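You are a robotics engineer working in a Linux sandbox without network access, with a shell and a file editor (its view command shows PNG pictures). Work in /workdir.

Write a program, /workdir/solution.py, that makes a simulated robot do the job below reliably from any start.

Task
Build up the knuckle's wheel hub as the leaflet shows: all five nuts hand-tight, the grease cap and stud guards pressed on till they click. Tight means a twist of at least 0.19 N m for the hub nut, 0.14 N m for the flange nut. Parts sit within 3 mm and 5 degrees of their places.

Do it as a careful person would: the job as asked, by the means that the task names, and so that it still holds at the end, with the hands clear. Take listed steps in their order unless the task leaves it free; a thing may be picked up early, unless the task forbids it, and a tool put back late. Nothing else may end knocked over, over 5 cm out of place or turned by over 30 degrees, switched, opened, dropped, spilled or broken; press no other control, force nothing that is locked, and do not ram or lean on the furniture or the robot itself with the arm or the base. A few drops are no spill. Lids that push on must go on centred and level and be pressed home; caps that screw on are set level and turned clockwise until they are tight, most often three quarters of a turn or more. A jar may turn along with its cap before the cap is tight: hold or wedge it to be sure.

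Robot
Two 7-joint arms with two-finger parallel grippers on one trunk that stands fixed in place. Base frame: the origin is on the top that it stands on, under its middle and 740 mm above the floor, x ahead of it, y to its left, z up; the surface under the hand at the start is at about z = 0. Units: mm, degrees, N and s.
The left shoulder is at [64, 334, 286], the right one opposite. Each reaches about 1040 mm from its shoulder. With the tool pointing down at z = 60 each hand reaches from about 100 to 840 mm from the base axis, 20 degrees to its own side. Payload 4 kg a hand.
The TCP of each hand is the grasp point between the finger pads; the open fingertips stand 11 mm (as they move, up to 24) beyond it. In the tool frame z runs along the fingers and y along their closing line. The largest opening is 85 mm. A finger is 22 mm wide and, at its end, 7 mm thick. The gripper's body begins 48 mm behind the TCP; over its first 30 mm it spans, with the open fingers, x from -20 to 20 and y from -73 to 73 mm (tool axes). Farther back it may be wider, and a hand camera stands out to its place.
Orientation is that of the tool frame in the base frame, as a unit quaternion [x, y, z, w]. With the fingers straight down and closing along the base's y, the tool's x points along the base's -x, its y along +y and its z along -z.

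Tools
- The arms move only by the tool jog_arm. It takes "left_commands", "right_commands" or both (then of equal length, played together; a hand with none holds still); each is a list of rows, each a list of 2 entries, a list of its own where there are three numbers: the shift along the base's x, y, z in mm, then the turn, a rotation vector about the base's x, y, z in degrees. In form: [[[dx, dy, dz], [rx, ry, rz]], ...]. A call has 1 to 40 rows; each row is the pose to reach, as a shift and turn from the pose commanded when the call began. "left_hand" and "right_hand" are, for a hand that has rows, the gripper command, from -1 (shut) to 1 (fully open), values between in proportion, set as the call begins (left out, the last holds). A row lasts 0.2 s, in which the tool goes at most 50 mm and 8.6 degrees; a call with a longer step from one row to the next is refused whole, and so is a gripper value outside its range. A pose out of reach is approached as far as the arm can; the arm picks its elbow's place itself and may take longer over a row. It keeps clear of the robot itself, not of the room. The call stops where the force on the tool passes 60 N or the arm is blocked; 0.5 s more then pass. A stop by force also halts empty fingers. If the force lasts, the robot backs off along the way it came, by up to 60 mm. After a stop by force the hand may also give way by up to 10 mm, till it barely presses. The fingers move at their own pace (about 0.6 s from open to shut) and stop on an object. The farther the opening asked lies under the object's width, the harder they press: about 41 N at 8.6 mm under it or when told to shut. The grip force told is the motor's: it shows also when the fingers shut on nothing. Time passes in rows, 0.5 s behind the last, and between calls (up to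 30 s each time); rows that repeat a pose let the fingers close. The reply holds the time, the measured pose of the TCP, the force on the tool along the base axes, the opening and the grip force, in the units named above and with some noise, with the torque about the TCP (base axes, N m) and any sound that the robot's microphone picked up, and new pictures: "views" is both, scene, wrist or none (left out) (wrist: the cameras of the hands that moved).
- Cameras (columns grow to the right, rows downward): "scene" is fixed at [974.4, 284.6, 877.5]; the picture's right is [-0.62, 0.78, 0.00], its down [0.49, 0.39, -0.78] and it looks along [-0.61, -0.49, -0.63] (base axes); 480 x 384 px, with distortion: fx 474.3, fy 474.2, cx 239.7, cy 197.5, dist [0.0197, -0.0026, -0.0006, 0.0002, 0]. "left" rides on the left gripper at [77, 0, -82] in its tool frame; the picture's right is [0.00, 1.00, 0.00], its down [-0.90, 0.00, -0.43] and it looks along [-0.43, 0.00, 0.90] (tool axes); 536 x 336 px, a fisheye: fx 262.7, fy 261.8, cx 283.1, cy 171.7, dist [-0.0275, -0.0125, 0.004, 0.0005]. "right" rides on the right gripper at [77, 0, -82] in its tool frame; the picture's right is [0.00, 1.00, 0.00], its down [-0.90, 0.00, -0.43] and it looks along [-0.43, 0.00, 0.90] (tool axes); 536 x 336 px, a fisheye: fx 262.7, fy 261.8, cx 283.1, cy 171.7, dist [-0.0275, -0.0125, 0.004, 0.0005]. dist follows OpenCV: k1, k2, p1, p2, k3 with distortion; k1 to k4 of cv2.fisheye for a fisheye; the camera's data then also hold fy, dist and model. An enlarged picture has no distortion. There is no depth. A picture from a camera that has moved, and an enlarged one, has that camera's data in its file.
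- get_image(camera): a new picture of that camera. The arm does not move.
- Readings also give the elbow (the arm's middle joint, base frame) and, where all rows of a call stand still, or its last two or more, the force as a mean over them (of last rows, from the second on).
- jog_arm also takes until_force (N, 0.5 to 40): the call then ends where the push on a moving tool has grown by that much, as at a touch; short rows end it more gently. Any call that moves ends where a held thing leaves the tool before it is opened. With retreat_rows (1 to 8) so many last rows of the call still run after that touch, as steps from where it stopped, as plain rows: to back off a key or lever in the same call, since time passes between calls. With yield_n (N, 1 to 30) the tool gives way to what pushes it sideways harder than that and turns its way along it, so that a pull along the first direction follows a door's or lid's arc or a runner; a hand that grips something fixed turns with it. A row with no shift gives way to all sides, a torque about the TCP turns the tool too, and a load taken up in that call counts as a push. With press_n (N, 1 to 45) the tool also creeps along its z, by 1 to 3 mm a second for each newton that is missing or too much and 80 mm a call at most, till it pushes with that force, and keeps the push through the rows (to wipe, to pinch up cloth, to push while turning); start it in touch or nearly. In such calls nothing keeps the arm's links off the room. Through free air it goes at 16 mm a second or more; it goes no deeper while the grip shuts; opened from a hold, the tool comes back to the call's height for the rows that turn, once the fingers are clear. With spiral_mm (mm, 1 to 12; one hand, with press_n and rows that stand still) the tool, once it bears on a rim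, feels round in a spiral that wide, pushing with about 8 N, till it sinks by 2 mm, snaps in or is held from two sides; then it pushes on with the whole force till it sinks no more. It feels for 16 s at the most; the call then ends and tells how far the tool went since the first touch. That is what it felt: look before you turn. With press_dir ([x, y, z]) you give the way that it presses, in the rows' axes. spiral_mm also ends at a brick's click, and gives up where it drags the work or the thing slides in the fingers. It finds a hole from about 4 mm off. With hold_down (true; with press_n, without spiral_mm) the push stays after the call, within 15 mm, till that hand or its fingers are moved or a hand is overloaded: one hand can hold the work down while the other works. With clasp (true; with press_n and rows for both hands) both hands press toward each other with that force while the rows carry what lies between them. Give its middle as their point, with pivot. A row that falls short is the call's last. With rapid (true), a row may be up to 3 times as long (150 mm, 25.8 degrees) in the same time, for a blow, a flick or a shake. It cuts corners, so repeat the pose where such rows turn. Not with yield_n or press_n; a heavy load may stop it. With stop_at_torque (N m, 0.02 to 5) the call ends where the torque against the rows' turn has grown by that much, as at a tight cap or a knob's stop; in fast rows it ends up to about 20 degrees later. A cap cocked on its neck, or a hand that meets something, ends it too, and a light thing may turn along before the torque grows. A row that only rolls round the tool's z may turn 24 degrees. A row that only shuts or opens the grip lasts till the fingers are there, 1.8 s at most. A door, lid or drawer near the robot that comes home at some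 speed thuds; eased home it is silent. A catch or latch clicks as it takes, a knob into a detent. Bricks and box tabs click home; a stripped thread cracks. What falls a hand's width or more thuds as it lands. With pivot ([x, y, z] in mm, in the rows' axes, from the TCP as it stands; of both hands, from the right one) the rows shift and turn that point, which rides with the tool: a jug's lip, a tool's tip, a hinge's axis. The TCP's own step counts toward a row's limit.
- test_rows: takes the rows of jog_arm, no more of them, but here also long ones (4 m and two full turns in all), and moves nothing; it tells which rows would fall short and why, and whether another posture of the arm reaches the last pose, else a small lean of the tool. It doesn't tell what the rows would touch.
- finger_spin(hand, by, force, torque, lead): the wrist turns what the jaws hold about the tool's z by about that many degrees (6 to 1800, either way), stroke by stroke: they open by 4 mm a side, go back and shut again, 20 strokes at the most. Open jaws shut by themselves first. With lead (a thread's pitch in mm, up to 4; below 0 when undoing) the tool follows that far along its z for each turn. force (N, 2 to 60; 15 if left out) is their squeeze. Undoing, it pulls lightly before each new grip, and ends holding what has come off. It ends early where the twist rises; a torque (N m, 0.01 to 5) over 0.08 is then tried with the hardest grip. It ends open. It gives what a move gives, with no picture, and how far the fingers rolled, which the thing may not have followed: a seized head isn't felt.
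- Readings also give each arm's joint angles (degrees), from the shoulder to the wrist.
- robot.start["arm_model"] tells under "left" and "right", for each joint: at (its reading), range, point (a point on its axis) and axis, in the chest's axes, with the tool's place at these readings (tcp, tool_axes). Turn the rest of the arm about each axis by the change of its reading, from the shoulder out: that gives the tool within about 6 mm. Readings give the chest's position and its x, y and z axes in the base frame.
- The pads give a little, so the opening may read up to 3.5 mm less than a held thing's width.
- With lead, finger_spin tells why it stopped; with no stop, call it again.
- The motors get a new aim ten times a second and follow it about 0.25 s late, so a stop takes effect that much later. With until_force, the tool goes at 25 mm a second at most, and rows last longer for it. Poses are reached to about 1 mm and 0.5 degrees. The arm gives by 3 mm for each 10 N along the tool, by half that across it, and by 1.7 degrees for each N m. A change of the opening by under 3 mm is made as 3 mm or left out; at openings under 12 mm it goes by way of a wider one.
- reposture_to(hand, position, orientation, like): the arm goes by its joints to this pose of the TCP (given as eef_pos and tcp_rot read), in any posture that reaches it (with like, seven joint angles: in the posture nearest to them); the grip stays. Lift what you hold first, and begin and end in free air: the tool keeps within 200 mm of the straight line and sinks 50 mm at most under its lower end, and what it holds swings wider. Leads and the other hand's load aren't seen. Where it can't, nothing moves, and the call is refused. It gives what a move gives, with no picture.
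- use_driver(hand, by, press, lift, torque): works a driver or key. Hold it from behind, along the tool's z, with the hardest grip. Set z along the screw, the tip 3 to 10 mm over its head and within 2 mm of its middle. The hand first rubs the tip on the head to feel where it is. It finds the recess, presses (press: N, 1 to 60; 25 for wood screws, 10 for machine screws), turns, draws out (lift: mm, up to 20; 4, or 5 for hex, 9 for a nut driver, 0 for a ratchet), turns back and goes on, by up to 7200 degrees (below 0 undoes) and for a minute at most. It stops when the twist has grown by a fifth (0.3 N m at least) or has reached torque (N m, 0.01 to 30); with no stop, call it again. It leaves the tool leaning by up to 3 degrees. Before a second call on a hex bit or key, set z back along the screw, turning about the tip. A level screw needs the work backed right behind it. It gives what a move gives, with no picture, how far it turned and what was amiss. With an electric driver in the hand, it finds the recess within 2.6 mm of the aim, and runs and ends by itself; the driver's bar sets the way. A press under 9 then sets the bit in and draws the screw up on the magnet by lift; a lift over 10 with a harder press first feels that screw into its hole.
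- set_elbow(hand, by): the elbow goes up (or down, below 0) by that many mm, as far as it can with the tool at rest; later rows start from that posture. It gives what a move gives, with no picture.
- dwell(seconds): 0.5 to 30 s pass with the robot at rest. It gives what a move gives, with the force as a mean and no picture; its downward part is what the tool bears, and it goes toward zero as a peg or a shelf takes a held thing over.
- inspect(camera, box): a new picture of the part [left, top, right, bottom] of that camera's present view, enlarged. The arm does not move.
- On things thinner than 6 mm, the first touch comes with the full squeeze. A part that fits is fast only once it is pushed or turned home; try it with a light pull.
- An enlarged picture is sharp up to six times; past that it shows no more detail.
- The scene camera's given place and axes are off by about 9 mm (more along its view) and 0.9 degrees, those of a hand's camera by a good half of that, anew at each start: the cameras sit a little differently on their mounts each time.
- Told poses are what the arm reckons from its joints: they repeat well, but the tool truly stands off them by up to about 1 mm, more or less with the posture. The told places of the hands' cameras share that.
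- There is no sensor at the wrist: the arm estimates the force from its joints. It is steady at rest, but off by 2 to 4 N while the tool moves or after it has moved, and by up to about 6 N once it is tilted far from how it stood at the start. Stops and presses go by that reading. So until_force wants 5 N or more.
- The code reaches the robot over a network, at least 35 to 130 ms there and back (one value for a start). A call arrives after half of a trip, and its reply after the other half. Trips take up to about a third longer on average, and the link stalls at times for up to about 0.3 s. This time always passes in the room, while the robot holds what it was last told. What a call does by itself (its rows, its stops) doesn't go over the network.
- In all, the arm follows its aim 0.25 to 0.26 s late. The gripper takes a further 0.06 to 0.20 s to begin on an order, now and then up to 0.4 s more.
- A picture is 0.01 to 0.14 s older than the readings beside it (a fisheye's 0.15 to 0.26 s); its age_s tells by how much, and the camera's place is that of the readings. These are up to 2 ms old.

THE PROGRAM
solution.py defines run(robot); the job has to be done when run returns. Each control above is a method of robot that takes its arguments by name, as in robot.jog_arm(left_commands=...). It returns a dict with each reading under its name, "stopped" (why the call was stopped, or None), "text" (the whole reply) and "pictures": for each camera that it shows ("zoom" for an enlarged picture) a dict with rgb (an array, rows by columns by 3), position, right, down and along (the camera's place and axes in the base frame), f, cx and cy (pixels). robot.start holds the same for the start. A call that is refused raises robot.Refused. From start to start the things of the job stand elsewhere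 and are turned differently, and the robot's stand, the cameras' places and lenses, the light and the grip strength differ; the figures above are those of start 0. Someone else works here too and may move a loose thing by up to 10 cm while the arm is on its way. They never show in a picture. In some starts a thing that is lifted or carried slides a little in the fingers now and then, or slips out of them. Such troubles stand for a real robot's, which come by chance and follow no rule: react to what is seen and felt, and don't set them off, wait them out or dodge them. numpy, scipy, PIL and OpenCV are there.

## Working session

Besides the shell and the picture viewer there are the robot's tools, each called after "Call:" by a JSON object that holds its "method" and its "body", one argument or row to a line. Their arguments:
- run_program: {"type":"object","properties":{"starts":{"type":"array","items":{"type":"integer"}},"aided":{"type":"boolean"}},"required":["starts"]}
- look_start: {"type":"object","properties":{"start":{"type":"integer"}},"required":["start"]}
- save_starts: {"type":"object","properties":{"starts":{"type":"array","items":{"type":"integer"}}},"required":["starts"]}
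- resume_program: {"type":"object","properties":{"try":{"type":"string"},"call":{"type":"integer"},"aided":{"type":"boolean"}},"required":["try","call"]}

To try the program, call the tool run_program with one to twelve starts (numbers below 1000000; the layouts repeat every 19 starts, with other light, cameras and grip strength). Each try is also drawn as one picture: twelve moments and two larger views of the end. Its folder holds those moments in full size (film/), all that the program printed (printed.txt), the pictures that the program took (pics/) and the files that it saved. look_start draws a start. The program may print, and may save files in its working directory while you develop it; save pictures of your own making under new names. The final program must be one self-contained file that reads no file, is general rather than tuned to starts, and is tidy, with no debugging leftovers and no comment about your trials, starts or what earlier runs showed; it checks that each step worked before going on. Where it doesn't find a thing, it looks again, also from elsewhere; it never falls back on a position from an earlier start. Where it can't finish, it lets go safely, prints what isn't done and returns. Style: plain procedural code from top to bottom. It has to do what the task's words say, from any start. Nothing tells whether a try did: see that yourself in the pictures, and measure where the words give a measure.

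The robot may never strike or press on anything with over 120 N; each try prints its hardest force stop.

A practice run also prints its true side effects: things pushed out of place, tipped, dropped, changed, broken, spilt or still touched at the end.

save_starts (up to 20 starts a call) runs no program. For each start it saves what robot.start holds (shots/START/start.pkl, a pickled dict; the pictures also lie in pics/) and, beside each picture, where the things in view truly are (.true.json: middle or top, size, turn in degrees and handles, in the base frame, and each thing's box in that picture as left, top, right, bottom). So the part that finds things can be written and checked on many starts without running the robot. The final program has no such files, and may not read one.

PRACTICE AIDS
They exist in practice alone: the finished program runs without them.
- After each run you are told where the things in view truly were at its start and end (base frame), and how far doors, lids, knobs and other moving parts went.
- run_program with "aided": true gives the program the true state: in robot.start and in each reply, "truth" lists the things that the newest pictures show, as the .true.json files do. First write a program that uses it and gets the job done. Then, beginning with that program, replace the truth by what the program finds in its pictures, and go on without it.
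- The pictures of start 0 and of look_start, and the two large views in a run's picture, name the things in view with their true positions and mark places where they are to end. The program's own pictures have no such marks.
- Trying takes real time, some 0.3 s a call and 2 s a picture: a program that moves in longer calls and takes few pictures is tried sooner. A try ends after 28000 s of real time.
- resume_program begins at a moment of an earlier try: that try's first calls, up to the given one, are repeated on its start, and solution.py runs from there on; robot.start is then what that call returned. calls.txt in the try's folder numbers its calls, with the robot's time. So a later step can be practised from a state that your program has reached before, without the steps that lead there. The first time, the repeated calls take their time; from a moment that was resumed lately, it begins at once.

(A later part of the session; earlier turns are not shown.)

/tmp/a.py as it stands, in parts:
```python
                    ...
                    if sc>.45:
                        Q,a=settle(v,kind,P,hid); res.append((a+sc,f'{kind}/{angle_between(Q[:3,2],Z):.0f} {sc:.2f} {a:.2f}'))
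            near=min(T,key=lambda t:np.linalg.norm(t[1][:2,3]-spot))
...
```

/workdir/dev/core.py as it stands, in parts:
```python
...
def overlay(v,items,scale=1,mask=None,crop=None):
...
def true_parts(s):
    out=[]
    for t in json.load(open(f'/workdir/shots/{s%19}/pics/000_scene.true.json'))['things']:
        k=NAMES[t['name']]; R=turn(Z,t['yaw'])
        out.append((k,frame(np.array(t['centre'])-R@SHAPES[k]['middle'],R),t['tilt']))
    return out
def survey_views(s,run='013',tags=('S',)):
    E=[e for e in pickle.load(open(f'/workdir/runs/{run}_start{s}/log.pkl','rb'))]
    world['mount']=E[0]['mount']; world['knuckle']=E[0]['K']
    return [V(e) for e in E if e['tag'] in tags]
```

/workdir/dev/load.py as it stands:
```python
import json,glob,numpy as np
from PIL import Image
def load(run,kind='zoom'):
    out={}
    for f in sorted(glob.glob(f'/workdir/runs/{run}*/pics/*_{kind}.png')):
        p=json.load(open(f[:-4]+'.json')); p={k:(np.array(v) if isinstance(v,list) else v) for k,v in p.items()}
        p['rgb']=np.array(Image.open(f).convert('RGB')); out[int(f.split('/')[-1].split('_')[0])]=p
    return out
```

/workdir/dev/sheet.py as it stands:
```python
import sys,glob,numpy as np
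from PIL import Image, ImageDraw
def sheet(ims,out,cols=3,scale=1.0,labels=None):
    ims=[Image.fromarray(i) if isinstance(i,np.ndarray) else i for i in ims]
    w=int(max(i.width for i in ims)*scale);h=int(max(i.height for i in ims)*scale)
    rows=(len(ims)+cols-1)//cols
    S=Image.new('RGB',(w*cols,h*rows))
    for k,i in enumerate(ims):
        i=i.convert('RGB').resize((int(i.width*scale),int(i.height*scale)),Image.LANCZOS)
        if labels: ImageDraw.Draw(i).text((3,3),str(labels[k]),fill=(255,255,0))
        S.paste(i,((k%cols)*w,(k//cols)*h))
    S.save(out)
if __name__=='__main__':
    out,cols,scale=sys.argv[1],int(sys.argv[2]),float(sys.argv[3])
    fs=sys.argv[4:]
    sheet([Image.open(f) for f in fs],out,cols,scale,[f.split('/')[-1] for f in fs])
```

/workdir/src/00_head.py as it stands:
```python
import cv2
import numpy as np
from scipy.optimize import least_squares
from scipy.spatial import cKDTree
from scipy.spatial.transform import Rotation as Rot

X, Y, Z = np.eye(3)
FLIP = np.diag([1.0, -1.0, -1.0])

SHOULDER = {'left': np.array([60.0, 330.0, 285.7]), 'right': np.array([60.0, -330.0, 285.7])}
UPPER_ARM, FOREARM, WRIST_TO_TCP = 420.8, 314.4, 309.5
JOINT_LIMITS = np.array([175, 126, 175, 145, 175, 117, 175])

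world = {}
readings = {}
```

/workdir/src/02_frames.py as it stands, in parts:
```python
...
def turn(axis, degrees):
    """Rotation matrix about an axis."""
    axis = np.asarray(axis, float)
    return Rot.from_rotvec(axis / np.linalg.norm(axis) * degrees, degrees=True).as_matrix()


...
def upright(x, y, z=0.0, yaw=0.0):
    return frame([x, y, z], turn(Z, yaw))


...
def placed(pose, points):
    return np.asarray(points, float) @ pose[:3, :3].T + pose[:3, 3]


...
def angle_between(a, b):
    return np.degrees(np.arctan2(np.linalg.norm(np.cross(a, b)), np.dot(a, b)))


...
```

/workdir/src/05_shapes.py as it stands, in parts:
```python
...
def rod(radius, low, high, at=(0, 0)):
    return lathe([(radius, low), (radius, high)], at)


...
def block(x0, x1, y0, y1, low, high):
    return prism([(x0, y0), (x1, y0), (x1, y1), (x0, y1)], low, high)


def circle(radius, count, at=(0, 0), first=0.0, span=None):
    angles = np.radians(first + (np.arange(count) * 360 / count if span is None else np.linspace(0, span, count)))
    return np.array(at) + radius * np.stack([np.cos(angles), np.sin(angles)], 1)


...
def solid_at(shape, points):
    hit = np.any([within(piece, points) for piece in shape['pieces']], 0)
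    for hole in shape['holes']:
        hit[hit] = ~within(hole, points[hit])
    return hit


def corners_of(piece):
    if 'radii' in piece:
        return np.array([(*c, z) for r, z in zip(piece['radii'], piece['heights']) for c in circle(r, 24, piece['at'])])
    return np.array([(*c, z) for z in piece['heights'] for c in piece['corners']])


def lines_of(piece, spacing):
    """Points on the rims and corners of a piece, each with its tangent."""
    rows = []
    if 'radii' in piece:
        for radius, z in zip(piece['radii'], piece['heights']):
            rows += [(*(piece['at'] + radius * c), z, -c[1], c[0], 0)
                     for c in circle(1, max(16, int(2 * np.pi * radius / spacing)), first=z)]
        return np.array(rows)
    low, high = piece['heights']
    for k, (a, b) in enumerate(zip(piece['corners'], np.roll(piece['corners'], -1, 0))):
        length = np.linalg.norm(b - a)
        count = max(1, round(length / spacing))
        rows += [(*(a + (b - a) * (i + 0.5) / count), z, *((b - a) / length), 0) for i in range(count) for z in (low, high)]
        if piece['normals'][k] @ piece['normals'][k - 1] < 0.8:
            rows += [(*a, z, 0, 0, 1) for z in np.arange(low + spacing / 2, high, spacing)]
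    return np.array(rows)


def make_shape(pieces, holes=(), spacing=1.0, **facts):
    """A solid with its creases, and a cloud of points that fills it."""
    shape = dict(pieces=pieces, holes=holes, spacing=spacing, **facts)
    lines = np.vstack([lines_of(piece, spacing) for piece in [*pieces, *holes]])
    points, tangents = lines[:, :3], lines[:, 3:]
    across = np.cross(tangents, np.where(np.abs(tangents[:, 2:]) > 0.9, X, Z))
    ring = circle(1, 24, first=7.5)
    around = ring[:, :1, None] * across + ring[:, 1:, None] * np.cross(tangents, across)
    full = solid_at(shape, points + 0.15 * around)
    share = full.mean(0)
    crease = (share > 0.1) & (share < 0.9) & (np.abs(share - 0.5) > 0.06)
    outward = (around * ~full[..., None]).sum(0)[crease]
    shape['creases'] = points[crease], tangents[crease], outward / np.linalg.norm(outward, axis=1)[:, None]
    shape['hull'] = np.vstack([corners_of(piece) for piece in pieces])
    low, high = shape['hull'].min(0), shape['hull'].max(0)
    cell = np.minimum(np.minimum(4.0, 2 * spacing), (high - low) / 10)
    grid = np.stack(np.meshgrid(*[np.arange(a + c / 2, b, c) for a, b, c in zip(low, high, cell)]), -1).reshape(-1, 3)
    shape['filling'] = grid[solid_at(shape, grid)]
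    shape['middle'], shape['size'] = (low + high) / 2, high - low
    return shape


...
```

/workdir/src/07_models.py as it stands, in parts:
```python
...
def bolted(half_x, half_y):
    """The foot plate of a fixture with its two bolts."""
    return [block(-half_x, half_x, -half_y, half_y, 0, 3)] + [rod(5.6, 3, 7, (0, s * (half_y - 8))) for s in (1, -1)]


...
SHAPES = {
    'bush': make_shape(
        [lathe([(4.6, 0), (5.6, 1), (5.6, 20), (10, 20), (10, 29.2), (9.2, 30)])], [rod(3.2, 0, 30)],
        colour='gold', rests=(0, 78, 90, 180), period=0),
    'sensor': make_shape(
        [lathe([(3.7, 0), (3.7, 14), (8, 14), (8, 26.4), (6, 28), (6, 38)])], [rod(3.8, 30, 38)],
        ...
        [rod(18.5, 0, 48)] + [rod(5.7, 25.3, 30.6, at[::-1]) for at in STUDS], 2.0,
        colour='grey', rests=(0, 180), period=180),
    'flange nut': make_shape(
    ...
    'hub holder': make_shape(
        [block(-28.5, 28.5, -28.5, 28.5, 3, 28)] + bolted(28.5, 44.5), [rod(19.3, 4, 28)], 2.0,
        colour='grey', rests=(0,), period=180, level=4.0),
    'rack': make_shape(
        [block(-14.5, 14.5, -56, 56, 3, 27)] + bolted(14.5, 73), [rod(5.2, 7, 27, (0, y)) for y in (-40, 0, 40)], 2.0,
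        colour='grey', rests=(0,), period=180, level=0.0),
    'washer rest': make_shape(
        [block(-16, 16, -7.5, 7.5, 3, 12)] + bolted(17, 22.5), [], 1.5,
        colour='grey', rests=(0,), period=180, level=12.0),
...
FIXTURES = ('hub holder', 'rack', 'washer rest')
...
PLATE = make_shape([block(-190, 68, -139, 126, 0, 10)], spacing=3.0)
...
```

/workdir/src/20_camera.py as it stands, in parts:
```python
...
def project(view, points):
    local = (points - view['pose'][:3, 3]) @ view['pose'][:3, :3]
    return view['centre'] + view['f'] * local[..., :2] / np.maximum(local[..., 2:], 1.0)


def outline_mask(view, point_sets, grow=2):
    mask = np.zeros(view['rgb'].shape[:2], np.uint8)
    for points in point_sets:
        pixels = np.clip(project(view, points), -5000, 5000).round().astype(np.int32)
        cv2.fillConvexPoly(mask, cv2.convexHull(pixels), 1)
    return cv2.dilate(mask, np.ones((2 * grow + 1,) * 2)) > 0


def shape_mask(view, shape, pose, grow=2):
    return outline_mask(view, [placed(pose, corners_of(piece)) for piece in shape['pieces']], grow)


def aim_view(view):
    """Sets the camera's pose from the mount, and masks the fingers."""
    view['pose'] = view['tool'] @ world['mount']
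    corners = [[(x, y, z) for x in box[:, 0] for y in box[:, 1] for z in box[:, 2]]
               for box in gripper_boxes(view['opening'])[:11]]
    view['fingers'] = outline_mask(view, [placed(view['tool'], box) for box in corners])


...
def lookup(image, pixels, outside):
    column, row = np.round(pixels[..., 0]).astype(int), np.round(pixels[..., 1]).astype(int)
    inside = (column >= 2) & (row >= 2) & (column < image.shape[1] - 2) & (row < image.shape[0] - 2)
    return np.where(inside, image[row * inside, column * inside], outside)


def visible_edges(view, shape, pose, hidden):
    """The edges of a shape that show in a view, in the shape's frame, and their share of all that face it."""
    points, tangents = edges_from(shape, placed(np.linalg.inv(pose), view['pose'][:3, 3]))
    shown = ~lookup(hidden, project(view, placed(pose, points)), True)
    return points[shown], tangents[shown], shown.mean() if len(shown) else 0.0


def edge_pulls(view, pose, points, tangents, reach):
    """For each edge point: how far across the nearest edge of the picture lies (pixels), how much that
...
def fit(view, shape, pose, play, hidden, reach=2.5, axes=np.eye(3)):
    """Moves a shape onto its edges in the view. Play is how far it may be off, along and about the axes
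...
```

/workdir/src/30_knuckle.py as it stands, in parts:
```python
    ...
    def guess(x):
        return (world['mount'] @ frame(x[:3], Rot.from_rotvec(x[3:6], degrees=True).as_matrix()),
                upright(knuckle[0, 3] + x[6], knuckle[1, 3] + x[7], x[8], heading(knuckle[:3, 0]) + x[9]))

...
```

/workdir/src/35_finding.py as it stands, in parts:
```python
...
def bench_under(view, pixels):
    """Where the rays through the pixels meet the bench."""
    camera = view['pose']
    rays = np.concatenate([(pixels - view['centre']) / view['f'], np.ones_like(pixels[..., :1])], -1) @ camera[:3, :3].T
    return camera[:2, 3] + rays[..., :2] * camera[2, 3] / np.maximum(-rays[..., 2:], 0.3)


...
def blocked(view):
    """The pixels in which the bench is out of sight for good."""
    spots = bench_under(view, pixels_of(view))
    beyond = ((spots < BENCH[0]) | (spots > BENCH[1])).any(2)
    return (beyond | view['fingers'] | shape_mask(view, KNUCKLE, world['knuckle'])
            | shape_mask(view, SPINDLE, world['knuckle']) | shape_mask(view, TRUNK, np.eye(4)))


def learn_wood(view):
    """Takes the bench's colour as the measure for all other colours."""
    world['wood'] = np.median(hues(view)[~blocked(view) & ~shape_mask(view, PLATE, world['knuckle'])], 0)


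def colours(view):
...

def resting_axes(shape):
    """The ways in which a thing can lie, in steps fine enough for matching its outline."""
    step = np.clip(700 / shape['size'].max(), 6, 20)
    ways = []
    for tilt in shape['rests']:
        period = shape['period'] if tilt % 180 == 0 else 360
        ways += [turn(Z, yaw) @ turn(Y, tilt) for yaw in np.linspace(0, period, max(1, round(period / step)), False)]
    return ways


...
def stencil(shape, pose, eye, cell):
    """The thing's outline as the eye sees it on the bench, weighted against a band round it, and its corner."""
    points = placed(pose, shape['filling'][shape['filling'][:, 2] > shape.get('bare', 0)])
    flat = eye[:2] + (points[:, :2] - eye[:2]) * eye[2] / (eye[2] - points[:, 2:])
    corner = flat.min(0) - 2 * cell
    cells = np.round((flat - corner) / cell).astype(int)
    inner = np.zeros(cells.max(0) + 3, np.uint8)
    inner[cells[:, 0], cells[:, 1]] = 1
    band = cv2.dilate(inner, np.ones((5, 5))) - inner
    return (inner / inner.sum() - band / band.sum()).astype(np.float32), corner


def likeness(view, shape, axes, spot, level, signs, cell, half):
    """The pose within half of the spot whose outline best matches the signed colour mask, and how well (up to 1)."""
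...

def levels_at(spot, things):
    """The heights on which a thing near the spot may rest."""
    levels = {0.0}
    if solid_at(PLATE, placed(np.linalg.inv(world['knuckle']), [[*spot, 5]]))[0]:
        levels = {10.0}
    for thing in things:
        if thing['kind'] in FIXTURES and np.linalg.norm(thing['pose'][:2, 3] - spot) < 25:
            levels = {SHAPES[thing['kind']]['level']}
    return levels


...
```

```bash
cd /workdir && python3 - <<'E'
s=open('src/20_camera.py').read()
a=s.index("def outline_mask"); b=s.index("def aim_view")
s=s[:a]+'''def outline_mask(view, point_sets, grow=2):
    mask = np.zeros(view['rgb'].shape[:2], np.uint8)
    for points in point_sets:
        pixels = (8 * np.clip(project(view, points), -3000, 3000)).round().astype(np.int32)
        cv2.fillConvexPoly(mask, cv2.convexHull(pixels), 1, shift=3)
    return cv2.dilate(mask, np.ones((2 * grow + 1,) * 2)) > 0


def shape_mask(view, shape, pose, grow=2):
    return outline_mask(view, [placed(pose, corners) for corners in shape['lumps']], grow)


'''+s[b:]
open('src/20_camera.py','w').write(s)
s=open('src/05_shapes.py').read()
a=s.index("def corners_of"); b=s.index("def lines_of")
s=s[:a]+'''def lumps_of(piece):
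    """A piece as convex lumps, each given by its corners."""
    if 'radii' not in piece:
        return [np.array([(*c, z) for z in piece['heights'] for c in piece['corners']])]
    rims = [[(*c, z) for c in circle(r, 24, piece['at'])] for r, z in zip(piece['radii'], piece['heights'])]
    return [np.array(a + b) for a, b in zip(rims, rims[1:]) if a[0][2] < b[0][2]]


'''+s[b:]
s=s.replace("    shape['hull'] = np.vstack([corners_of(piece) for piece in pieces])\n","    shape['lumps'] = [lump for piece in pieces for lump in lumps_of(piece)]\n    shape['hull'] = np.vstack(shape['lumps'])\n")
open('src/05_shapes.py','w').write(s)
s=open('src/35_finding.py').read()
s=s.replace("    band = cv2.dilate(inner, np.ones((5, 5))) - inner\n","    inner = cv2.morphologyEx(inner, cv2.MORPH_CLOSE, np.ones((3, 3)))\n    band = cv2.dilate(inner, np.ones((5, 5))) - inner\n")
s+='''

def outline_match(view, kind, pose, hidden):
    """How well the thing's colour fills its outline and ends there (up to 1), and the share of it in sight."""
    shape = SHAPES[kind]
    scale = view['f'] / np.linalg.norm(placed(pose, shape['middle']) - view['pose'][:3, 3])
    lumps = [placed(pose, lump) for lump in shape['lumps'] if lump[:, 2].max() > shape.get('bare', 0)]
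    body = outline_mask(view, lumps, 0)
    holes = outline_mask(view, [placed(pose, lump) for hole in shape['holes'] for lump in lumps_of(hole)
                                if np.ptp(lump[:, 0]) < 100], 0)
    inner = body & ~holes & ~hidden
    band = outline_mask(view, lumps, int(1 + 2.5 * scale)) & ~outline_mask(view, lumps, 1) & ~hidden
    shown = 1 - lookup(hidden, project(view, placed(pose, shape['filling'][::7])), True).mean()
    colour = colours(view)[shape['colour']]
    return (colour & inner).sum() / (inner.sum() + 1) - (colour & band).sum() / (band.sum() + 1), shown
'''
open('src/35_finding.py','w').write(s)
s=open('/tmp/a.py').read()
s=s.replace("res.append((a+sc,f'{kind}/{angle_between(Q[:3,2],Z):.0f} {sc:.2f} {a:.2f}'))","o,sh_=outline_match(v,kind,Q,hid); res.append((a+o,f'{kind}/{angle_between(Q[:3,2],Z):.0f} {sc:.2f} o{o:.2f} a{a:.2f}'+(f' v{sh_:.1f}' if sh_<.9 else '')))").replace("sc>.45","sc>.35").replace("[:6]","[:5]")
open('/tmp/a.py','w').write(s)
E
time python3 /tmp/a.py
```

```text
start 9 view 0
grey [ 235. -123.] 173 19498 1.2s TRUE hub | washer rest/0 0.58 o0.63 a0.49 ; washer rest/0 0.62 o0.63 a0.48 ; hub holder/0 0.49 o0.75 a0.36 v0.8 ; cap/88 0.51 o0.48 a0.59 ; hub/57 0.42 o0.45 a0.55
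grey [331. -66.] 94 5443 0.5s TRUE None | rack/0 0.47 o0.80 a0.54 v0.6 ; washer rest/0 0.58 o0.63 a0.51 ; washer rest/0 0.61 o0.63 a0.48 ; rack/0 0.47 o0.75 a0.31 v0.6 ; flange nut/85 0.47 o0.42 a0.60
grey [  23. -142.] 23 557 0.0s TRUE flange nut | flange nut/0 0.75 o0.88 a0.85 ; flange nut/0 0.78 o0.88 a0.81
grey [ 143. -550.] 135 1654 0.4s TRUE None | washer rest/0 0.40 o0.50 a0.31 ; washer rest/0 0.38 o0.49 a0.29 v0.9 ; flange nut/88 0.39 o0.44 a0.33 v0.7 ; cap/89 0.41 o0.32 a0.33 v0.8 ; flange nut/93 0.40 o0.27 a0.35
gold [ 403. -160.] 17 237 0.1s TRUE None | bush/180 0.35 o0.81 a0.63 v0.3 ; bush/0 0.36 o0.60 a0.48 v0.6
gold [  50. -242.] 23 529 0.1s TRUE bush | bush/0 0.84 o0.94 a0.83 ; bush/180 0.81 o0.93 a0.57 ; hub nut/97 0.64 o0.16 a0.41 ; hub nut/83 0.64 o0.14 a0.42
blue [ 174. -224.] 19 355 0.0s TRUE sensor | sensor/180 0.79 o1.00 a0.96 ; sensor/0 0.78 o1.00 a0.95
start 9 view 1
grey [309.  86.] 38 1280 0.2s TRUE cap | washer rest/0 0.40 o0.68 a0.38 v0.5 ; washer rest/0 0.40 o0.66 a0.32 v0.5 ; flange nut/90 0.45 o0.41 a0.34 ; flange nut/85 0.45 o0.32 a0.34 ; cap/93 0.40 o0.35 a0.31 v0.7
grey [407.   5.] 25 561 0.1s TRUE flange nut | flange nut/0 0.63 o0.81 a0.84 ; flange nut/0 0.61 o0.81 a0.83
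grey [215.  86.] 50 3332 0.3s TRUE washer | washer/0 0.62 o0.79 a0.89 ; flange nut/81 0.49 o0.48 a0.54 ; flange nut/91 0.49 o0.37 a0.53 ; washer rest/0 0.56 o0.56 a0.29 ; washer rest/0 0.62 o0.51 a0.27
grey [330. -35.] 158 7502 0.7s TRUE None | flange nut/0 0.64 o0.81 a0.84 ; flange nut/0 0.62 o0.80 a0.83 ; rack/0 0.76 o0.73 a0.55 ; washer rest/0 0.66 o0.62 a0.43 ; rack/0 0.70 o0.68 a0.34
grey [429. -53.] 25 481 0.1s TRUE flange nut | flange nut/0 0.54 o0.77 a0.82 ; flange nut/0 0.54 o0.76 a0.81
grey [ 231. -118.] 195 12539 0.7s TRUE hub | hub holder/0 0.55 o0.89 a0.89 ; hub holder/0 0.58 o0.89 a0.89 ; rack/0 0.76 o0.75 a0.43 ; cap/86 0.50 o0.58 a0.56 ; washer rest/0 0.66 o0.62 a0.43
grey [  24. -144.] 25 311 0.1s TRUE flange nut | flange nut/0 0.74 o0.84 a0.84 ; flange nut/0 0.71 o0.82 a0.81
gold [382. -70.] 27 700 0.1s TRUE None | guard/0 0.79 o0.62 a0.87 ; bush/0 0.78 o0.91 a0.44 ; guard/180 0.79 o0.59 a0.67 ; bush/180 0.71 o0.75 a0.44 ; hub nut/88 0.69 o0.56 a0.55
gold [ 406. -162.] 24 374 0.1s TRUE None | hub nut/93 0.53 o0.63 a0.82 v0.6 ; hub nut/87 0.53 o0.62 a0.82 v0.6 ; guard/0 0.51 o0.59 a0.83 v0.6 ; bush/180 0.53 o0.80 a0.60 v0.7 ; guard/180 0.52 o0.66 a0.72 v0.6
gold [  51. -249.] 30 346 0.1s TRUE bush | bush/0 0.77 o0.92 a0.90 ; bush/96 0.65 o0.84 a0.67 ; hub nut/81 0.65 o0.58 a0.79 ; hub nut/93 0.65 o0.55 a0.57
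blue [ 171. -238.] 28 341 0.0s TRUE sensor | sensor/90 0.73 o0.82 a0.58 ; sensor/96 0.75 o0.72 a0.55
start 2 view 2
grey [323. 205.] 24 571 0.0s TRUE flange nut | flange nut/0 0.64 o0.86 a0.65 ; flange nut/180 0.63 o0.85 a0.59
grey [213. 186.] 50 2449 0.2s TRUE washer | washer/0 0.37 o0.62 a0.83 ; flange nut/90 0.49 o0.47 a0.57 ; cap/90 0.56 o0.47 a0.54 ; washer rest/0 0.62 o0.60 a0.39 ; flange nut/87 0.47 o0.39 a0.58
grey [327.  64.] 159 4919 0.5s TRUE None | flange nut/90 0.68 o0.87 a0.61 ; flange nut/92 0.72 o0.81 a0.56 ; rack/0 0.77 o0.70 a0.55 ; cap/83 0.52 o0.61 a0.49 ; washer rest/0 0.65 o0.65 a0.37
grey [214.  36.] 94 4753 0.7s TRUE None | hub holder/0 0.62 o0.95 a0.82 ; hub holder/0 0.62 o0.95 a0.82 ; cap/89 0.45 o0.40 a0.41 ; cap/89 0.41 o0.40 a0.38 ; flange nut/90 0.46 o0.27 a0.50
grey [144.  54.] 24 381 0.1s TRUE flange nut | flange nut/89 0.61 o0.72 a0.61 ; flange nut/87 0.61 o0.71 a0.57 ; cap/88 0.37 o0.14 a0.19 ; cap/86 0.38 o0.05 a0.14
grey [-115.  125.] 13 78 0.0s TRUE None | 
grey [394. -26.] 26 404 0.1s TRUE flange nut | flange nut/90 0.70 o0.84 a0.59 ; flange nut/92 0.74 o0.81 a0.55 ; cap/93 0.41 o0.19 a0.20 ; cap/88 0.40 o0.08 a0.17
grey [236. -88.] 115 4863 0.8s TRUE hub | hub/51 0.50 o0.72 a0.36 ; bearing/180 0.53 o0.59 a0.39 ; bearing/180 0.54 o0.66 a0.32 v0.9 ; hub/55 0.50 o0.63 a0.28 ; flange nut/90 0.48 o0.33 a0.54
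grey [  78. -113.] 48 1031 0.2s TRUE cap | cap/0 0.67 o0.52 a0.58 ; washer rest/0 0.56 o0.73 a0.26 ; washer rest/0 0.55 o0.71 a0.22 ; cap/180 0.68 o0.34 a0.56 ; flange nut/180 0.36 o0.40 a0.28
gold [261. 149.] 22 450 0.1s TRUE None | guard/0 0.80 o0.49 a0.89 ; bush/0 0.83 o0.83 a0.49 ; bush/180 0.83 o0.85 a0.40 ; guard/180 0.80 o0.46 a0.48 ; hub nut/86 0.58 o0.19 a0.39
gold [42. 80.] 30 519 0.1s TRUE hub nut | hub nut/0 0.69 o0.87 a0.75 ; hub nut/0 0.72 o0.87 a0.75 ; bush/78 0.44 o0.28 a0.42 ; bush/78 0.45 o0.23 a0.28
gold [-118.  108.] 27 335 0.1s TRUE None | bush/0 0.52 o0.69 a0.61 v0.7 ; hub nut/87 0.61 o0.45 a0.74 v0.8 ; hub nut/93 0.62 o0.43 a0.74 v0.8 ; guard/180 0.40 o0.48 a0.67 v0.5 ; bush/81 0.51 o0.51 a0.47 v0.7
gold [423. -71.] 15 61 0.0s TRUE guard | 
blue [222.  91.] 28 396 0.0s TRUE sensor | sensor/90 0.84 o0.90 a0.80 ; sensor/90 0.76 o0.90 a0.79
real	0m10.270s
user	0m10.914s
sys	0m0.384s
```

```bash
cd /workdir && cat > /tmp/b.py <<'E'
exec(open('/workdir/dev/core.py').read())
ims=[]
for s,ks in ((9,(1,5,4)),(12,(1,5,4))):
    vs=survey_views(s)
    for k in ks:
        v=vs[k]
        for kind,P in (('rack',upright(325,-35)),('washer rest',upright(215,85)),('hub holder',upright(215,-65))):
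            u=project(v,placed(P,SHAPES[kind]['hull']))
            if u.min()>-30 and u.max()<560 and (s==9 or kind!='hub holder'): ims.append(overlay(v,[(kind,P)],4,crop=400))
sheet(ims[:12],'/workdir/v/a.png',4)
E
python3 /tmp/b.py
```

```text
(no output)
```

View /workdir/v/a.png

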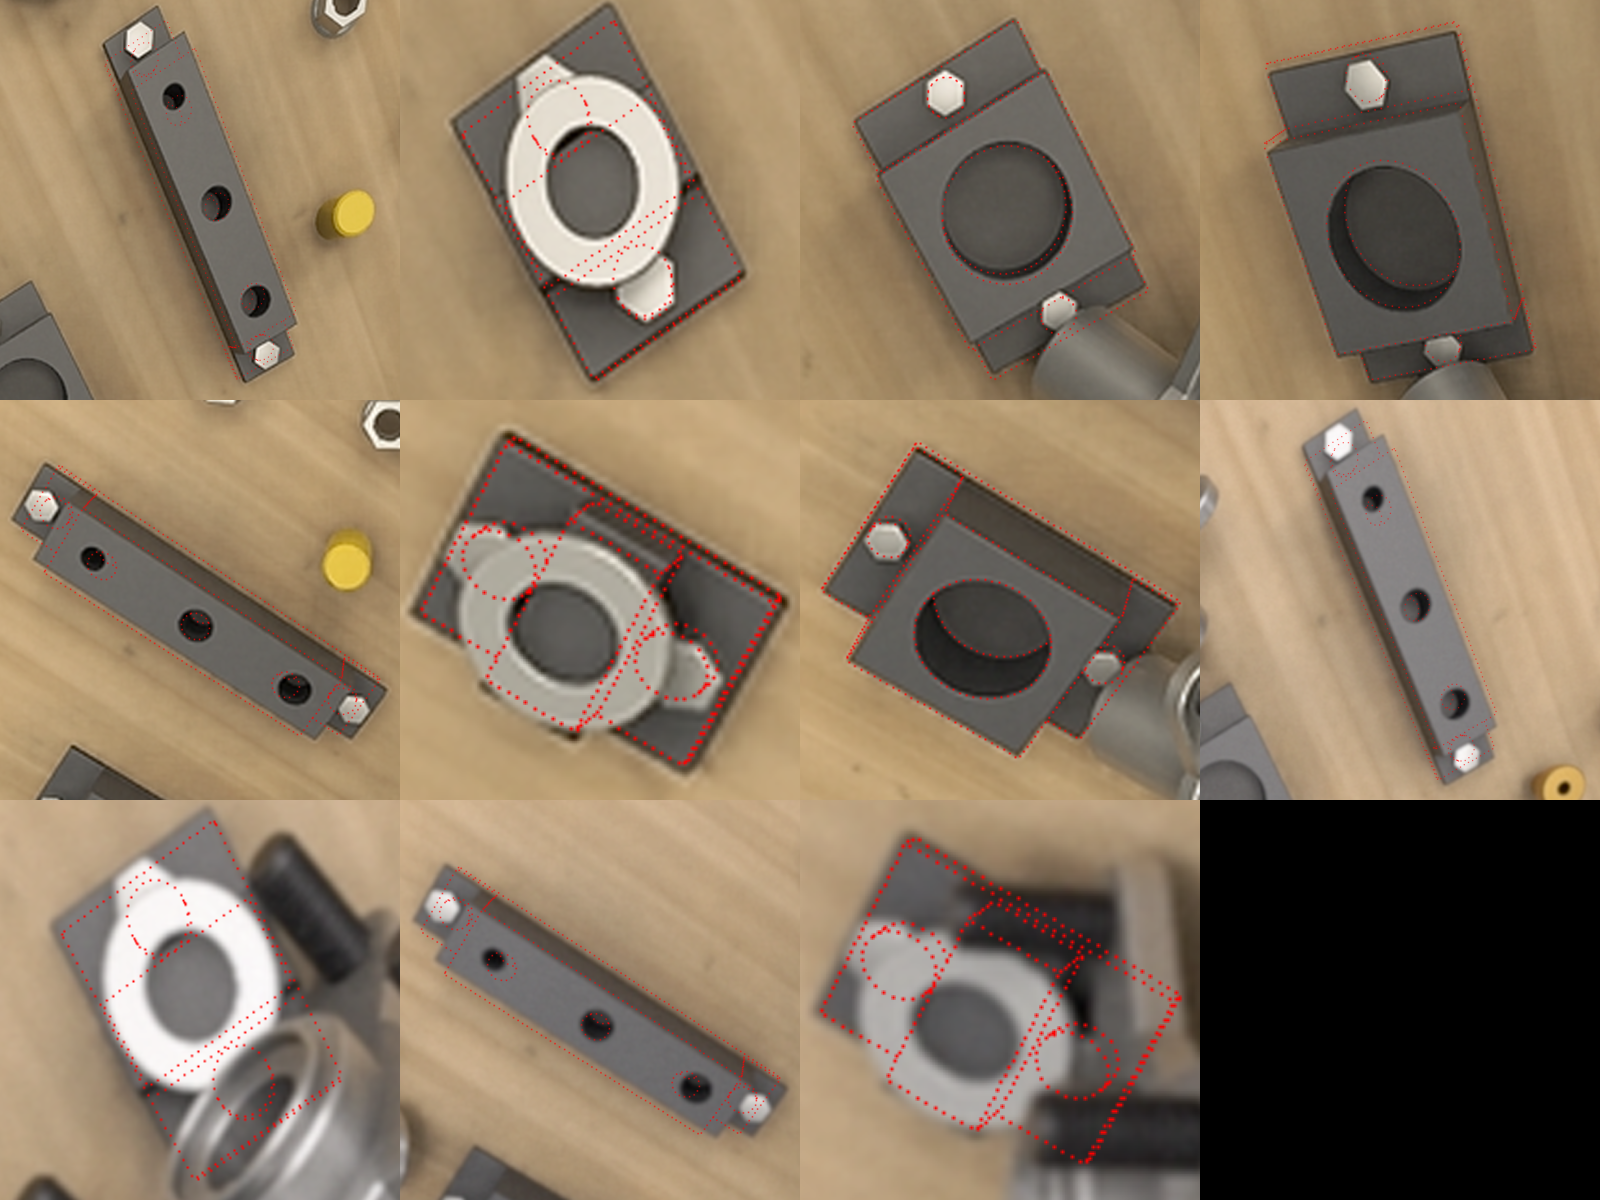

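```bash
cd /workdir && cat > /tmp/b.py <<'E'
exec(open('/workdir/dev/core.py').read())
Vs=[]
for s in (1,9,11,6):
    Vs+=[(s,v) for v in survey_views(s)[:6]]
def rack(p): return make_shape([block(-p[0],p[0],-p[1],p[2],p[3],p[4]),block(-p[0],p[0],-p[5],p[6],0,p[3]),rod(5.4,p[3],p[3]+4,(0,-p[7])),rod(5.4,p[3],p[3]+4,(0,p[8]))],[rod(p[9],7,p[4],(0,-p[10])),rod(p[9],7,p[4],(0,p[11])),rod(p[12],7,p[4],(0,p[13]))],2.0)
def rest(p): return make_shape([block(-p[0],p[0],-p[1],p[1],0,p[2]),rod(p[4],p[2],p[2]+4,(0,-p[3])),rod(p[4],p[2],p[2]+4,(0,p[3])),block(-p[5],p[5],-p[6],p[6],p[2],12)],[],1.5)
def holder(p): return make_shape([block(-p[0],p[0],-p[1],p[1],p[2],p[3]),block(-p[0],p[0],-p[4],p[4],0,p[2]),rod(5.4,p[2],p[2]+4,(0,-p[5])),rod(5.4,p[2],p[2]+4,(0,p[5]))],[rod(p[6],p[7],p[3])],2.0)
for f,p,P,name in ((rack,[13,56,60,3,27,73,75,65,67,5.5,40,0,4.3,43],upright(325,-35),'rack'),(rest,[17,24,3,16,5.4,16,7.5],upright(215,85),'rest'),(holder,[28,28,3,28,44,36.5,19.3,4],upright(215,-65),'holder')):
    p=np.array(p,float); U=[]
    for s,v in Vs:
        u=project(v,placed(P,f(p)['hull'])) if not U or 1 else 0
        if u.min()>0 and u.max()<536 and not (name=='holder' and s==6):
            hid=v['fingers']|(shape_mask(v,SHAPES['washer'],upright(215,85,12)) if name=='rest' else False)
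            U.append((v,hid,fit(v,f(p),P,[1,1,.5,.1,.1,.5],hid,1.5)[0]))
    U=U[::2] if len(U)>8 else U
    def score(p):
        sh=f(p); t=[]
        for v,hid,Q in U:
            pts,tan,_=visible_edges(v,sh,Q,hid); pull,w,_=edge_pulls(v,Q,pts,tan,2.); t.append(np.mean(w*np.exp(-.5*pull**2)))
        return np.mean(t)
    best=score(p); print(name,len(U),best)
    for st in (1.,.5):
        for i in range(len(p)):
            for d in (st,-st):
                while True:
                    q=p.copy(); q[i]+=d; sc=score(q)
                    if sc>best+1e-4: p,best=q,sc
                    else: break
    print(name,p,best,np.mean([u[2][:3,3] for u in U],0))
E
time python3 /tmp/b.py
```

```text
rack 8 0.7328077832234745
rack [13.  63.  60.5  3.  27.  72.5 77.  60.5 69.5  6.  45.  -1.   3.8 43. ] 0.8646432136255435 [325.03 -34.22  -0.02]
rest 8 0.7348366382240936
rest [17.5 24.   4.  16.5  5.4 14.   7. ] 0.77589295513031 [215.15  84.84   0.03]
holder 6 0.865419897906118
holder [28.  27.5  5.  27.5 44.  36.5 19.3  4. ] 0.8778121115127239 [215.06 -65.08   0.04]
real	0m8.193s
user	0m8.362s
sys	0m0.336s
```

```bash
cd /workdir && python3 - <<'E'
s=open('src/07_models.py').read()
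s=s.replace("[block(-half_x, half_x, -half_y, half_y, 0, 3)] + [rod(5.6, 3, 7, (0, s * (half_y - 8))) for s in (1, -1)]","[block(-half_x, half_x, -half_y, half_y, 0, 4)] + [rod(5.4, 4, 8, (0, s * (half_y - 7.6))) for s in (1, -1)]")
s=s.replace("[block(-28.5, 28.5, -28.5, 28.5, 3, 28)] + bolted(28.5, 44.5), [rod(19.3, 4, 28)]","[block(-28, 28, -28, 28, 4, 28)] + bolted(28, 44), [rod(19.3, 4, 28)]")
s=s.replace("[block(-14.5, 14.5, -56, 56, 3, 27)] + bolted(14.5, 73), [rod(5.2, 7, 27, (0, y)) for y in (-40, 0, 40)]","[block(-13, 13, -60, 60, 4, 27)] + bolted(13, 76), [rod(5.5, 7, 27, (0, y)) for y in (-42, 0, 42)]")
s=s.replace("[block(-16, 16, -7.5, 7.5, 3, 12)] + bolted(17, 22.5)","[block(-15, 15, -7, 7, 4, 12)] + bolted(17.5, 24)")
open('src/07_models.py','w').write(s)
s=open('src/35_finding.py').read()
a=s.index("def levels_at")
s=s[:a]+'''def level_at(spot):
    """The height on which a thing with its middle over the spot rests."""
    for thing in things:
        if 'level' in SHAPES[thing['kind']] and np.linalg.norm(thing['pose'][:2, 3] - spot) < 20:
            return SHAPES[thing['kind']]['level']
    return 10.0 * solid_at(PLATE, placed(np.linalg.inv(world['knuckle']), [[*spot, 5]]))[0]


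def outline_match(view, shape, pose, hidden):
    """How well the thing's colour fills its outline and ends there, up to 1."""
    scale = view['f'] / np.linalg.norm(placed(pose, shape['middle']) - view['pose'][:3, 3])
    lumps = [placed(pose, lump) for lump in shape['lumps'] if lump[:, 2].max() > shape.get('bare', 0)]
    band = outline_mask(view, lumps, int(1 + 2.5 * scale)) & ~outline_mask(view, lumps, 1) & ~hidden
    colour = colours(view)[shape['colour']]
    filled = lookup(np.where(hidden, np.nan, colour), project(view, placed(pose, shape['painted'])), np.nan)
    return np.nansum(filled) / (np.isfinite(filled).sum() + 1) - (colour & band).sum() / (band.sum() + 1)


def share_in_sight(view, shape, pose, hidden):
    return 1 - lookup(hidden, project(view, placed(pose, shape['filling'][::5])), True).mean()


def examine(view, kind, pose, hidden):
    """Fits a resting thing to the view. Its score is about 1.6 where it is right and under 1.25 where it is wrong."""
    shape = SHAPES[kind]
    tipped = 10 < angle_between(pose[:3, 2], Z) < 170
    pose, agreement = fit(view, shape, pose, [4, 4, 4, 8, 8, 10] if tipped else [4, 4, 2, 0.3, 0.3, 10], hidden, 3.0)
    shown = share_in_sight(view, shape, pose, hidden)
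    distance = np.linalg.norm(placed(pose, shape['middle']) - view['pose'][:3, 3])
    return dict(kind=kind, pose=pose, score=agreement + outline_match(view, shape, pose, hidden), shown=shown,
                sharpness=shown ** 3 / distance)


def guesses_for(view, kind, blob, hidden):
    """The likeliest poses of a thing of that kind in a blob of its colour, one or two for each way to rest."""
    shape, eye = SHAPES[kind], view['pose'][:3, 3]
    spots = bench_under(view, np.argwhere(blob)[:, ::-1].astype(float))
    extent = np.ptp(spots, axis=0).max()
    if extent < 0.6 * shape['size'][:2].max():
        return []
    spot = eye[:2] + ((spots.min(0) + spots.max(0)) / 2 - eye[:2]) * (1 - shape['size'][2] / 2 / eye[2])
    cell = max(1.5, shape['size'].max() / 40)
    signs = np.where(hidden, 0, (blob & colours(view)[shape['colour']]) - 0.5).astype(np.float32)
    signs = cv2.GaussianBlur(signs, (0, 0), 0.3 * cell * view['f'] / eye[2])
    guesses = []
    for tilt in shape['rests']:
        rough = [likeness(view, shape, axes, spot, 0.0, signs, cell, extent / 2) for axes in resting_axes(shape, tilt)]
        for pose, _ in sorted(rough, key=lambda guess: -guess[1])[:3]:
            middle = placed(pose, shape['middle'])[:2]
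            guesses.append(likeness(view, shape, pose[:3, :3], middle, level_at(middle), signs, cell, 10))
    best = max(score for _, score in guesses)
    return [pose for pose, score in guesses if score > max(0.35, best - 0.15)]


def blobs_of(view, colour, hidden):
    mask = cv2.morphologyEx((colours(view)[colour] & ~hidden).astype(np.uint8), cv2.MORPH_OPEN, np.ones((4, 4)))
    count, labels, sizes, _ = cv2.connectedComponentsWithStats(cv2.dilate(mask, np.ones((3, 3))))
    least = 130 * (view['f'] / view['pose'][2, 3]) ** 2
    return [labels == k for k in range(1, count) if sizes[k, cv2.CC_STAT_AREA] > least]


def explain(view, blob, kinds, hidden):
    """The thing that accounts for most of a blob, or None."""
    found = [examine(view, kind, pose, hidden) for kind in kinds for pose in guesses_for(view, kind, blob, hidden)]
    for thing in found:
        thing['score'] -= 0.08 * (thing['pose'][2, 2] < 0.9)
    found = [thing for thing in found if thing['score'] > 1.25 and thing['shown'] > 0.6]
    return max(found, default=None, key=lambda thing: (thing['score'] - 1.2) * thing['shown']
               * shape_mask(view, SHAPES[thing['kind']], thing['pose']).sum())


def take_stock(view):
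    """Brings the list of things up to date with a view: checks those that are known, then explains what is left."""
    hidden = blocked(view)
    for thing in sorted(things, key=lambda thing: -placed(thing['pose'], SHAPES[thing['kind']]['hull'])[:, 2].max()):
        shape = SHAPES[thing['kind']]
        if share_in_sight(view, shape, thing['pose'], hidden) > 0.75:
            again = examine(view, thing['kind'], thing['pose'], hidden)
            if again['score'] < (0.7 if thing['kind'] in FIXTURES else 1.15):
                things[:] = [other for other in things if other is not thing]
                continue
            if again['sharpness'] > thing['sharpness'] and again['score'] > 1.25:
                thing.update(again)
        hidden = hidden | shape_mask(view, shape, thing['pose'])
    for colour, shades in (('grey', ('grey', 'bright')), ('gold', ('gold', 'yellow')), ('red', ('red',)), ('blue', ('blue',))):
        kinds = [kind for kind, shape in SHAPES.items() if shape['colour'] in shades]
        blobs = blobs_of(view, colour, hidden)
        while blobs:
            blob = blobs.pop()
            thing = explain(view, blob, kinds, hidden)
            if thing:
                things.append(thing)
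                hidden = hidden | shape_mask(view, SHAPES[thing['kind']], thing['pose'])
                blobs += blobs_of(view, colour, hidden | ~blob)
'''
s=s.replace('''def resting_axes(shape):
    """The ways in which a thing can lie, in steps fine enough for matching its outline."""
    step = np.clip(700 / shape['size'].max(), 6, 20)
    ways = []
    for tilt in shape['rests']:
        period = shape['period'] if tilt % 180 == 0 else 360
        ways += [turn(Z, yaw) @ turn(Y, tilt) for yaw in np.linspace(0, period, max(1, round(period / step)), False)]
    return ways
''','''def resting_axes(shape, tilt):
    """The ways in which a thing can lie at a tilt, in steps fine enough for matching its outline."""
    period = shape['period'] if tilt % 180 == 0 else 360
    count = max(1, round(period / np.clip(700 / shape['size'].max(), 6, 20)))
    return [turn(Z, yaw) @ turn(Y, tilt) for yaw in np.linspace(0, period, count, False)]
''')
s=s.replace("placed(pose, shape['filling'][shape['filling'][:, 2] > shape.get('bare', 0)])","placed(pose, shape['painted'])")
open('src/35_finding.py','w').write(s)
s=open('src/05_shapes.py').read()
s=s.replace("    shape['middle'], shape","    shape['painted'] = shape['filling'][shape['filling'][:, 2] > shape.get('bare', 0)]\n    shape['middle'], shape")
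open('src/05_shapes.py','w').write(s)
s=open('src/00_head.py').read()
s=s.replace("readings = {}\n","readings = {}\nthings = []\n")
open('src/00_head.py','w').write(s)
s=open('src/07_models.py').read()
s=s.replace(", period=180, level=0.0)",", period=180)")
open('src/07_models.py','w').write(s)
E
cat >> dev/core.py <<'E'
def report(s,verbose=False):
    T=true_parts(s); used=set(); msg=[]; errs=[]
    for k,P,tilt in T:
        c=placed(P,SHAPES[k]['middle']); m=[(np.linalg.norm(placed(t['pose'],SHAPES[k]['middle'])-c),i) for i,t in enumerate(things) if t['kind']==k]
        if not m or min(m)[0]>12: msg.append(f'MISS {k} {c.round()}'); continue
        d,i=min(m); used.add(i); tl=angle_between(things[i]['pose'][:3,2],Z); errs.append(things[i]['score'])
        if abs(tl-tilt)>8 or (d>3 and k!='shield'): msg.append(f'OFF {k} {c.round()} d{d:.1f} tilt {tl:.0f}/{tilt} s{things[i]["score"]:.2f}')
    rest=[t for i,t in enumerate(things) if i not in used]
    msg.append('fix '+' '.join(f"{t['kind']}:{t['score']:.2f}" for t in rest if t['kind'] in FIXTURES))
    g=[t for t in rest if t['kind']=='guard']
    msg.append('guards '+' '.join(f"{t['pose'][:2,3].round()}/{angle_between(t['pose'][:3,2],Z):.0f}" for t in g))
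    for t in rest:
        if t['kind'] not in FIXTURES+('guard',): msg.append(f"EXTRA {t['kind']} {t['pose'][:3,3].round()} tilt {angle_between(t['pose'][:3,2],Z):.0f} s{t['score']:.2f}")
    print(s,'minscore %.2f'%min(errs),' | '.join(msg))
E
cat > /tmp/a.py <<'E'
exec(open('/workdir/dev/core.py').read())
for s in map(int,sys.argv[1:]):
    things.clear(); learn_wood(survey_views(s,tags=('K0',))[0]); vs=survey_views(s); t0=time.time()
    for v in vs: take_stock(v)
    report(s); print('   time %.0f'%(time.time()-t0))
E
export OMP_NUM_THREADS=1 OPENBLAS_NUM_THREADS=1; (python3 /tmp/a.py 0 1 2 6 > /tmp/o1 2>&1 &  python3 /tmp/a.py 8 9 11 12 > /tmp/o2 2>&1; wait); cat /tmp/o1 /tmp/o2
```

```text
0 minscore 1.51 MISS washer [215.  85.  14.] | MISS bush [215. -68.  13.] | OFF hub nut [  91. -177.    7.] d3.1 tilt 0/0 s1.78 | fix rack:1.29 hub holder:1.83 washer rest:1.61 | guards [428. -44.]/0 [ 467. -144.]/0 | EXTRA flange nut [330.  31.  10.] tilt 92 s1.31
   time 14
1 minscore 1.63 MISS washer [215.  85.  14.] | OFF sensor [195. 176.  19.] d1.5 tilt 180/0 s1.87 | fix hub holder:1.89 rack:1.63 | guards [289. 120.]/0 [425.  24.]/0 | EXTRA washer [208.  86.   0.] tilt 0 s1.66 | EXTRA flange nut [226. 104.  11.] tilt 90 s1.38 | EXTRA flange nut [222.  68.  10.] tilt 92 s1.30
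   time 15
2 minscore 1.28 MISS washer [215. 185.  14.] | OFF flange nut [443.  19.   7.] d3.1 tilt 82/0 s1.28 | OFF hub nut [48. 82.  7.] d3.6 tilt 0/0 s1.75 | fix hub holder:1.63 rack:1.67 washer rest:1.57 | guards [257. 152.]/0 [ 405. -182.]/0 | EXTRA bush [-106.  116.   -0.] tilt 0 s1.51
   time 15
6 minscore 1.54 MISS hub [215. -65.  42.] | MISS washer [215.  85.  14.] | fix rack:1.64 washer rest:1.63 hub holder:1.30 washer rest:1.53 | guards [143. -30.]/0 [473. -39.]/0
   time 14
8 minscore 1.33 MISS washer [215. 135.  14.] | fix washer rest:1.29 hub holder:1.51 rack:1.66 washer rest:1.67 | guards [374. -93.]/0 [ 421. -211.]/0 | EXTRA hub nut [-106.   53.   13.] tilt 95 s1.50
   time 19
9 minscore 1.36 MISS hub [ 226. -140.   36.] | MISS washer [215.  85.  14.] | fix rack:1.36 hub holder:1.83 washer rest:1.57 | guards [ 404. -161.]/0 [376. -70.]/0 | EXTRA flange nut [323.  33.  10.] tilt 89 s1.35
   time 15
11 minscore 1.54 MISS hub [ 273. -127.   36.] | MISS washer [215.  85.  14.] | fix hub holder:1.92 rack:1.38 washer rest:1.60 washer rest:1.32 rack:1.52 | guards [ 196. -149.]/0 [403. -61.]/0
   time 13
12 minscore 1.26 MISS shield [ 225. -552.    8.] | MISS washer [215.  85.  14.] | OFF flange nut [ 468. -273.    7.] d4.4 tilt 180/0 s1.26 | fix hub holder:1.87 rack:1.61 washer rest:1.63 | guards [ 399. -126.]/0 [465.  81.]/0 | EXTRA shield [ 229. -530.    2.] tilt 0 s1.29
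   time 12
```

```bash
cd /workdir && cat > /tmp/b.py <<'E'
exec(open('/workdir/dev/core.py').read())
ims=[]
for s,ks in ((6,(1,2,4)),(9,(0,1,5)),(11,(0,1,5))):
    learn_wood(survey_views(s,tags=('K0',))[0]); vs=survey_views(s); c=[P for k,P,t in true_parts(s) if k=='hub'][0][:3,3]+[0,0,38]
    for k in ks:
        v=vs[k]; hid=blocked(v); u=project(v,c)
        B=blobs_of(v,'grey',hid); b=min(B,key=lambda b:np.linalg.norm(np.argwhere(b)[:,::-1]-u,axis=1).min())
        G=guesses_for(v,'hub',b,hid); R=[examine(v,'hub',P,hid) for P in G]
        print(s,k,[(round(r['score'],2),round(outline_match(v,SHAPES['hub'],r['pose'],hid),2),round(r['shown'],2),int(angle_between(r['pose'][:3,2],Z)),int(np.linalg.norm(placed(r['pose'],38*Z)-c))) for r in R])
        if R: ims.append(overlay(v,[('hub',max(R,key=lambda r:r['score'])['pose'])],3,crop=400))
sheet(ims[:12],'/workdir/v/a.png',3)
E
python3 /tmp/b.py
```

```text
6 1 [(np.float64(0.87), np.float64(0.51), np.float64(1.0), 0, 9), (np.float64(0.76), np.float64(0.47), np.float64(1.0), 0, 13), (np.float64(0.87), np.float64(0.51), np.float64(1.0), 0, 10), (np.float64(0.78), np.float64(0.55), np.float64(1.0), 58, 9), (np.float64(0.73), np.float64(0.5), np.float64(1.0), 59, 18), (np.float64(0.75), np.float64(0.55), np.float64(1.0), 57, 21)]
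6 2 [(np.float64(1.53), np.float64(0.81), np.float64(1.0), 0, 3), (np.float64(0.8), np.float64(0.52), np.float64(1.0), 0, 26), (np.float64(0.86), np.float64(0.52), np.float64(1.0), 0, 28), (np.float64(1.02), np.float64(0.61), np.float64(1.0), 53, 15), (np.float64(1.01), np.float64(0.61), np.float64(1.0), 54, 18), (np.float64(1.04), np.float64(0.59), np.float64(1.0), 56, 19), (np.float64(0.73), np.float64(0.49), np.float64(1.0), 179, 27), (np.float64(0.74), np.float64(0.49), np.float64(1.0), 179, 32), (np.float64(0.78), np.float64(0.48), np.float64(1.0), 179, 25)]
6 4 [(np.float64(0.96), np.float64(0.53), np.float64(0.96), 0, 10), (np.float64(0.99), np.float64(0.56), np.float64(0.98), 0, 9), (np.float64(1.03), np.float64(0.55), np.float64(0.96), 0, 7), (np.float64(0.93), np.float64(0.56), np.float64(0.99), 53, 17), (np.float64(0.89), np.float64(0.56), np.float64(1.0), 52, 17), (np.float64(0.83), np.float64(0.52), np.float64(1.0), 56, 16), (np.float64(0.79), np.float64(0.47), np.float64(1.0), 179, 26), (np.float64(0.71), np.float64(0.45), np.float64(1.0), 179, 23), (np.float64(0.84), np.float64(0.47), np.float64(1.0), 179, 16)]
9 0 [(np.float64(0.91), np.float64(0.52), np.float64(0.93), 0, 19), (np.float64(0.99), np.float64(0.48), np.float64(1.0), 57, 5)]
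9 1 [(np.float64(0.73), np.float64(0.54), np.float64(1.0), 0, 89), (np.float64(0.74), np.float64(0.54), np.float64(1.0), 0, 90), (np.float64(0.73), np.float64(0.53), np.float64(1.0), 0, 88), (np.float64(0.81), np.float64(0.58), np.float64(1.0), 57, 82), (np.float64(1.09), np.float64(0.57), np.float64(0.98), 58, 3), (np.float64(0.77), np.float64(0.58), np.float64(1.0), 55, 82), (np.float64(0.78), np.float64(0.56), np.float64(1.0), 179, 90), (np.float64(0.79), np.float64(0.57), np.float64(1.0), 179, 90)]
9 5 [(np.float64(0.77), np.float64(0.61), np.float64(1.0), 0, 90), (np.float64(0.73), np.float64(0.58), np.float64(1.0), 0, 88), (np.float64(0.74), np.float64(0.59), np.float64(1.0), 0, 91), (np.float64(1.22), np.float64(0.65), np.float64(0.98), 55, 2), (np.float64(1.12), np.float64(0.56), np.float64(0.99), 59, 4), (np.float64(0.73), np.float64(0.58), np.float64(1.0), 56, 91), (np.float64(0.79), np.float64(0.6), np.float64(1.0), 179, 88), (np.float64(0.74), np.float64(0.57), np.float64(1.0), 179, 90), (np.float64(0.82), np.float64(0.6), np.float64(1.0), 179, 89)]
11 0 [(np.float64(0.9), np.float64(0.53), np.float64(0.93), 0, 11), (np.float64(0.85), np.float64(0.52), np.float64(0.94), 0, 8), (np.float64(1.27), np.float64(0.67), np.float64(0.96), 56, 0), (np.float64(0.74), np.float64(0.47), np.float64(0.99), 55, 62), (np.float64(0.96), np.float64(0.52), np.float64(0.99), 57, 4), (np.float64(0.89), np.float64(0.51), np.float64(0.96), 179, 7), (np.float64(0.78), np.float64(0.47), np.float64(0.95), 179, 6), (np.float64(0.75), np.float64(0.52), np.float64(0.92), 179, 68)]
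11 1 [(np.float64(0.85), np.float64(0.62), np.float64(1.0), 59, 88), (np.float64(0.85), np.float64(0.63), np.float64(1.0), 56, 91), (np.float64(0.89), np.float64(0.66), np.float64(1.0), 56, 86)]
11 5 [(np.float64(0.76), np.float64(0.56), np.float64(1.0), 0, 95), (np.float64(0.74), np.float64(0.55), np.float64(1.0), 0, 93), (np.float64(0.78), np.float64(0.57), np.float64(1.0), 0, 82), (np.float64(1.32), np.float64(0.73), np.float64(0.93), 57, 2), (np.float64(0.81), np.float64(0.59), np.float64(1.0), 56, 96), (np.float64(0.77), np.float64(0.6), np.float64(1.0), 57, 91), (np.float64(0.76), np.float64(0.55), np.float64(1.0), 179, 96), (np.float64(0.77), np.float64(0.56), np.float64(1.0), 179, 93), (np.float64(0.78), np.float64(0.56), np.float64(1.0), 179, 95)]
```

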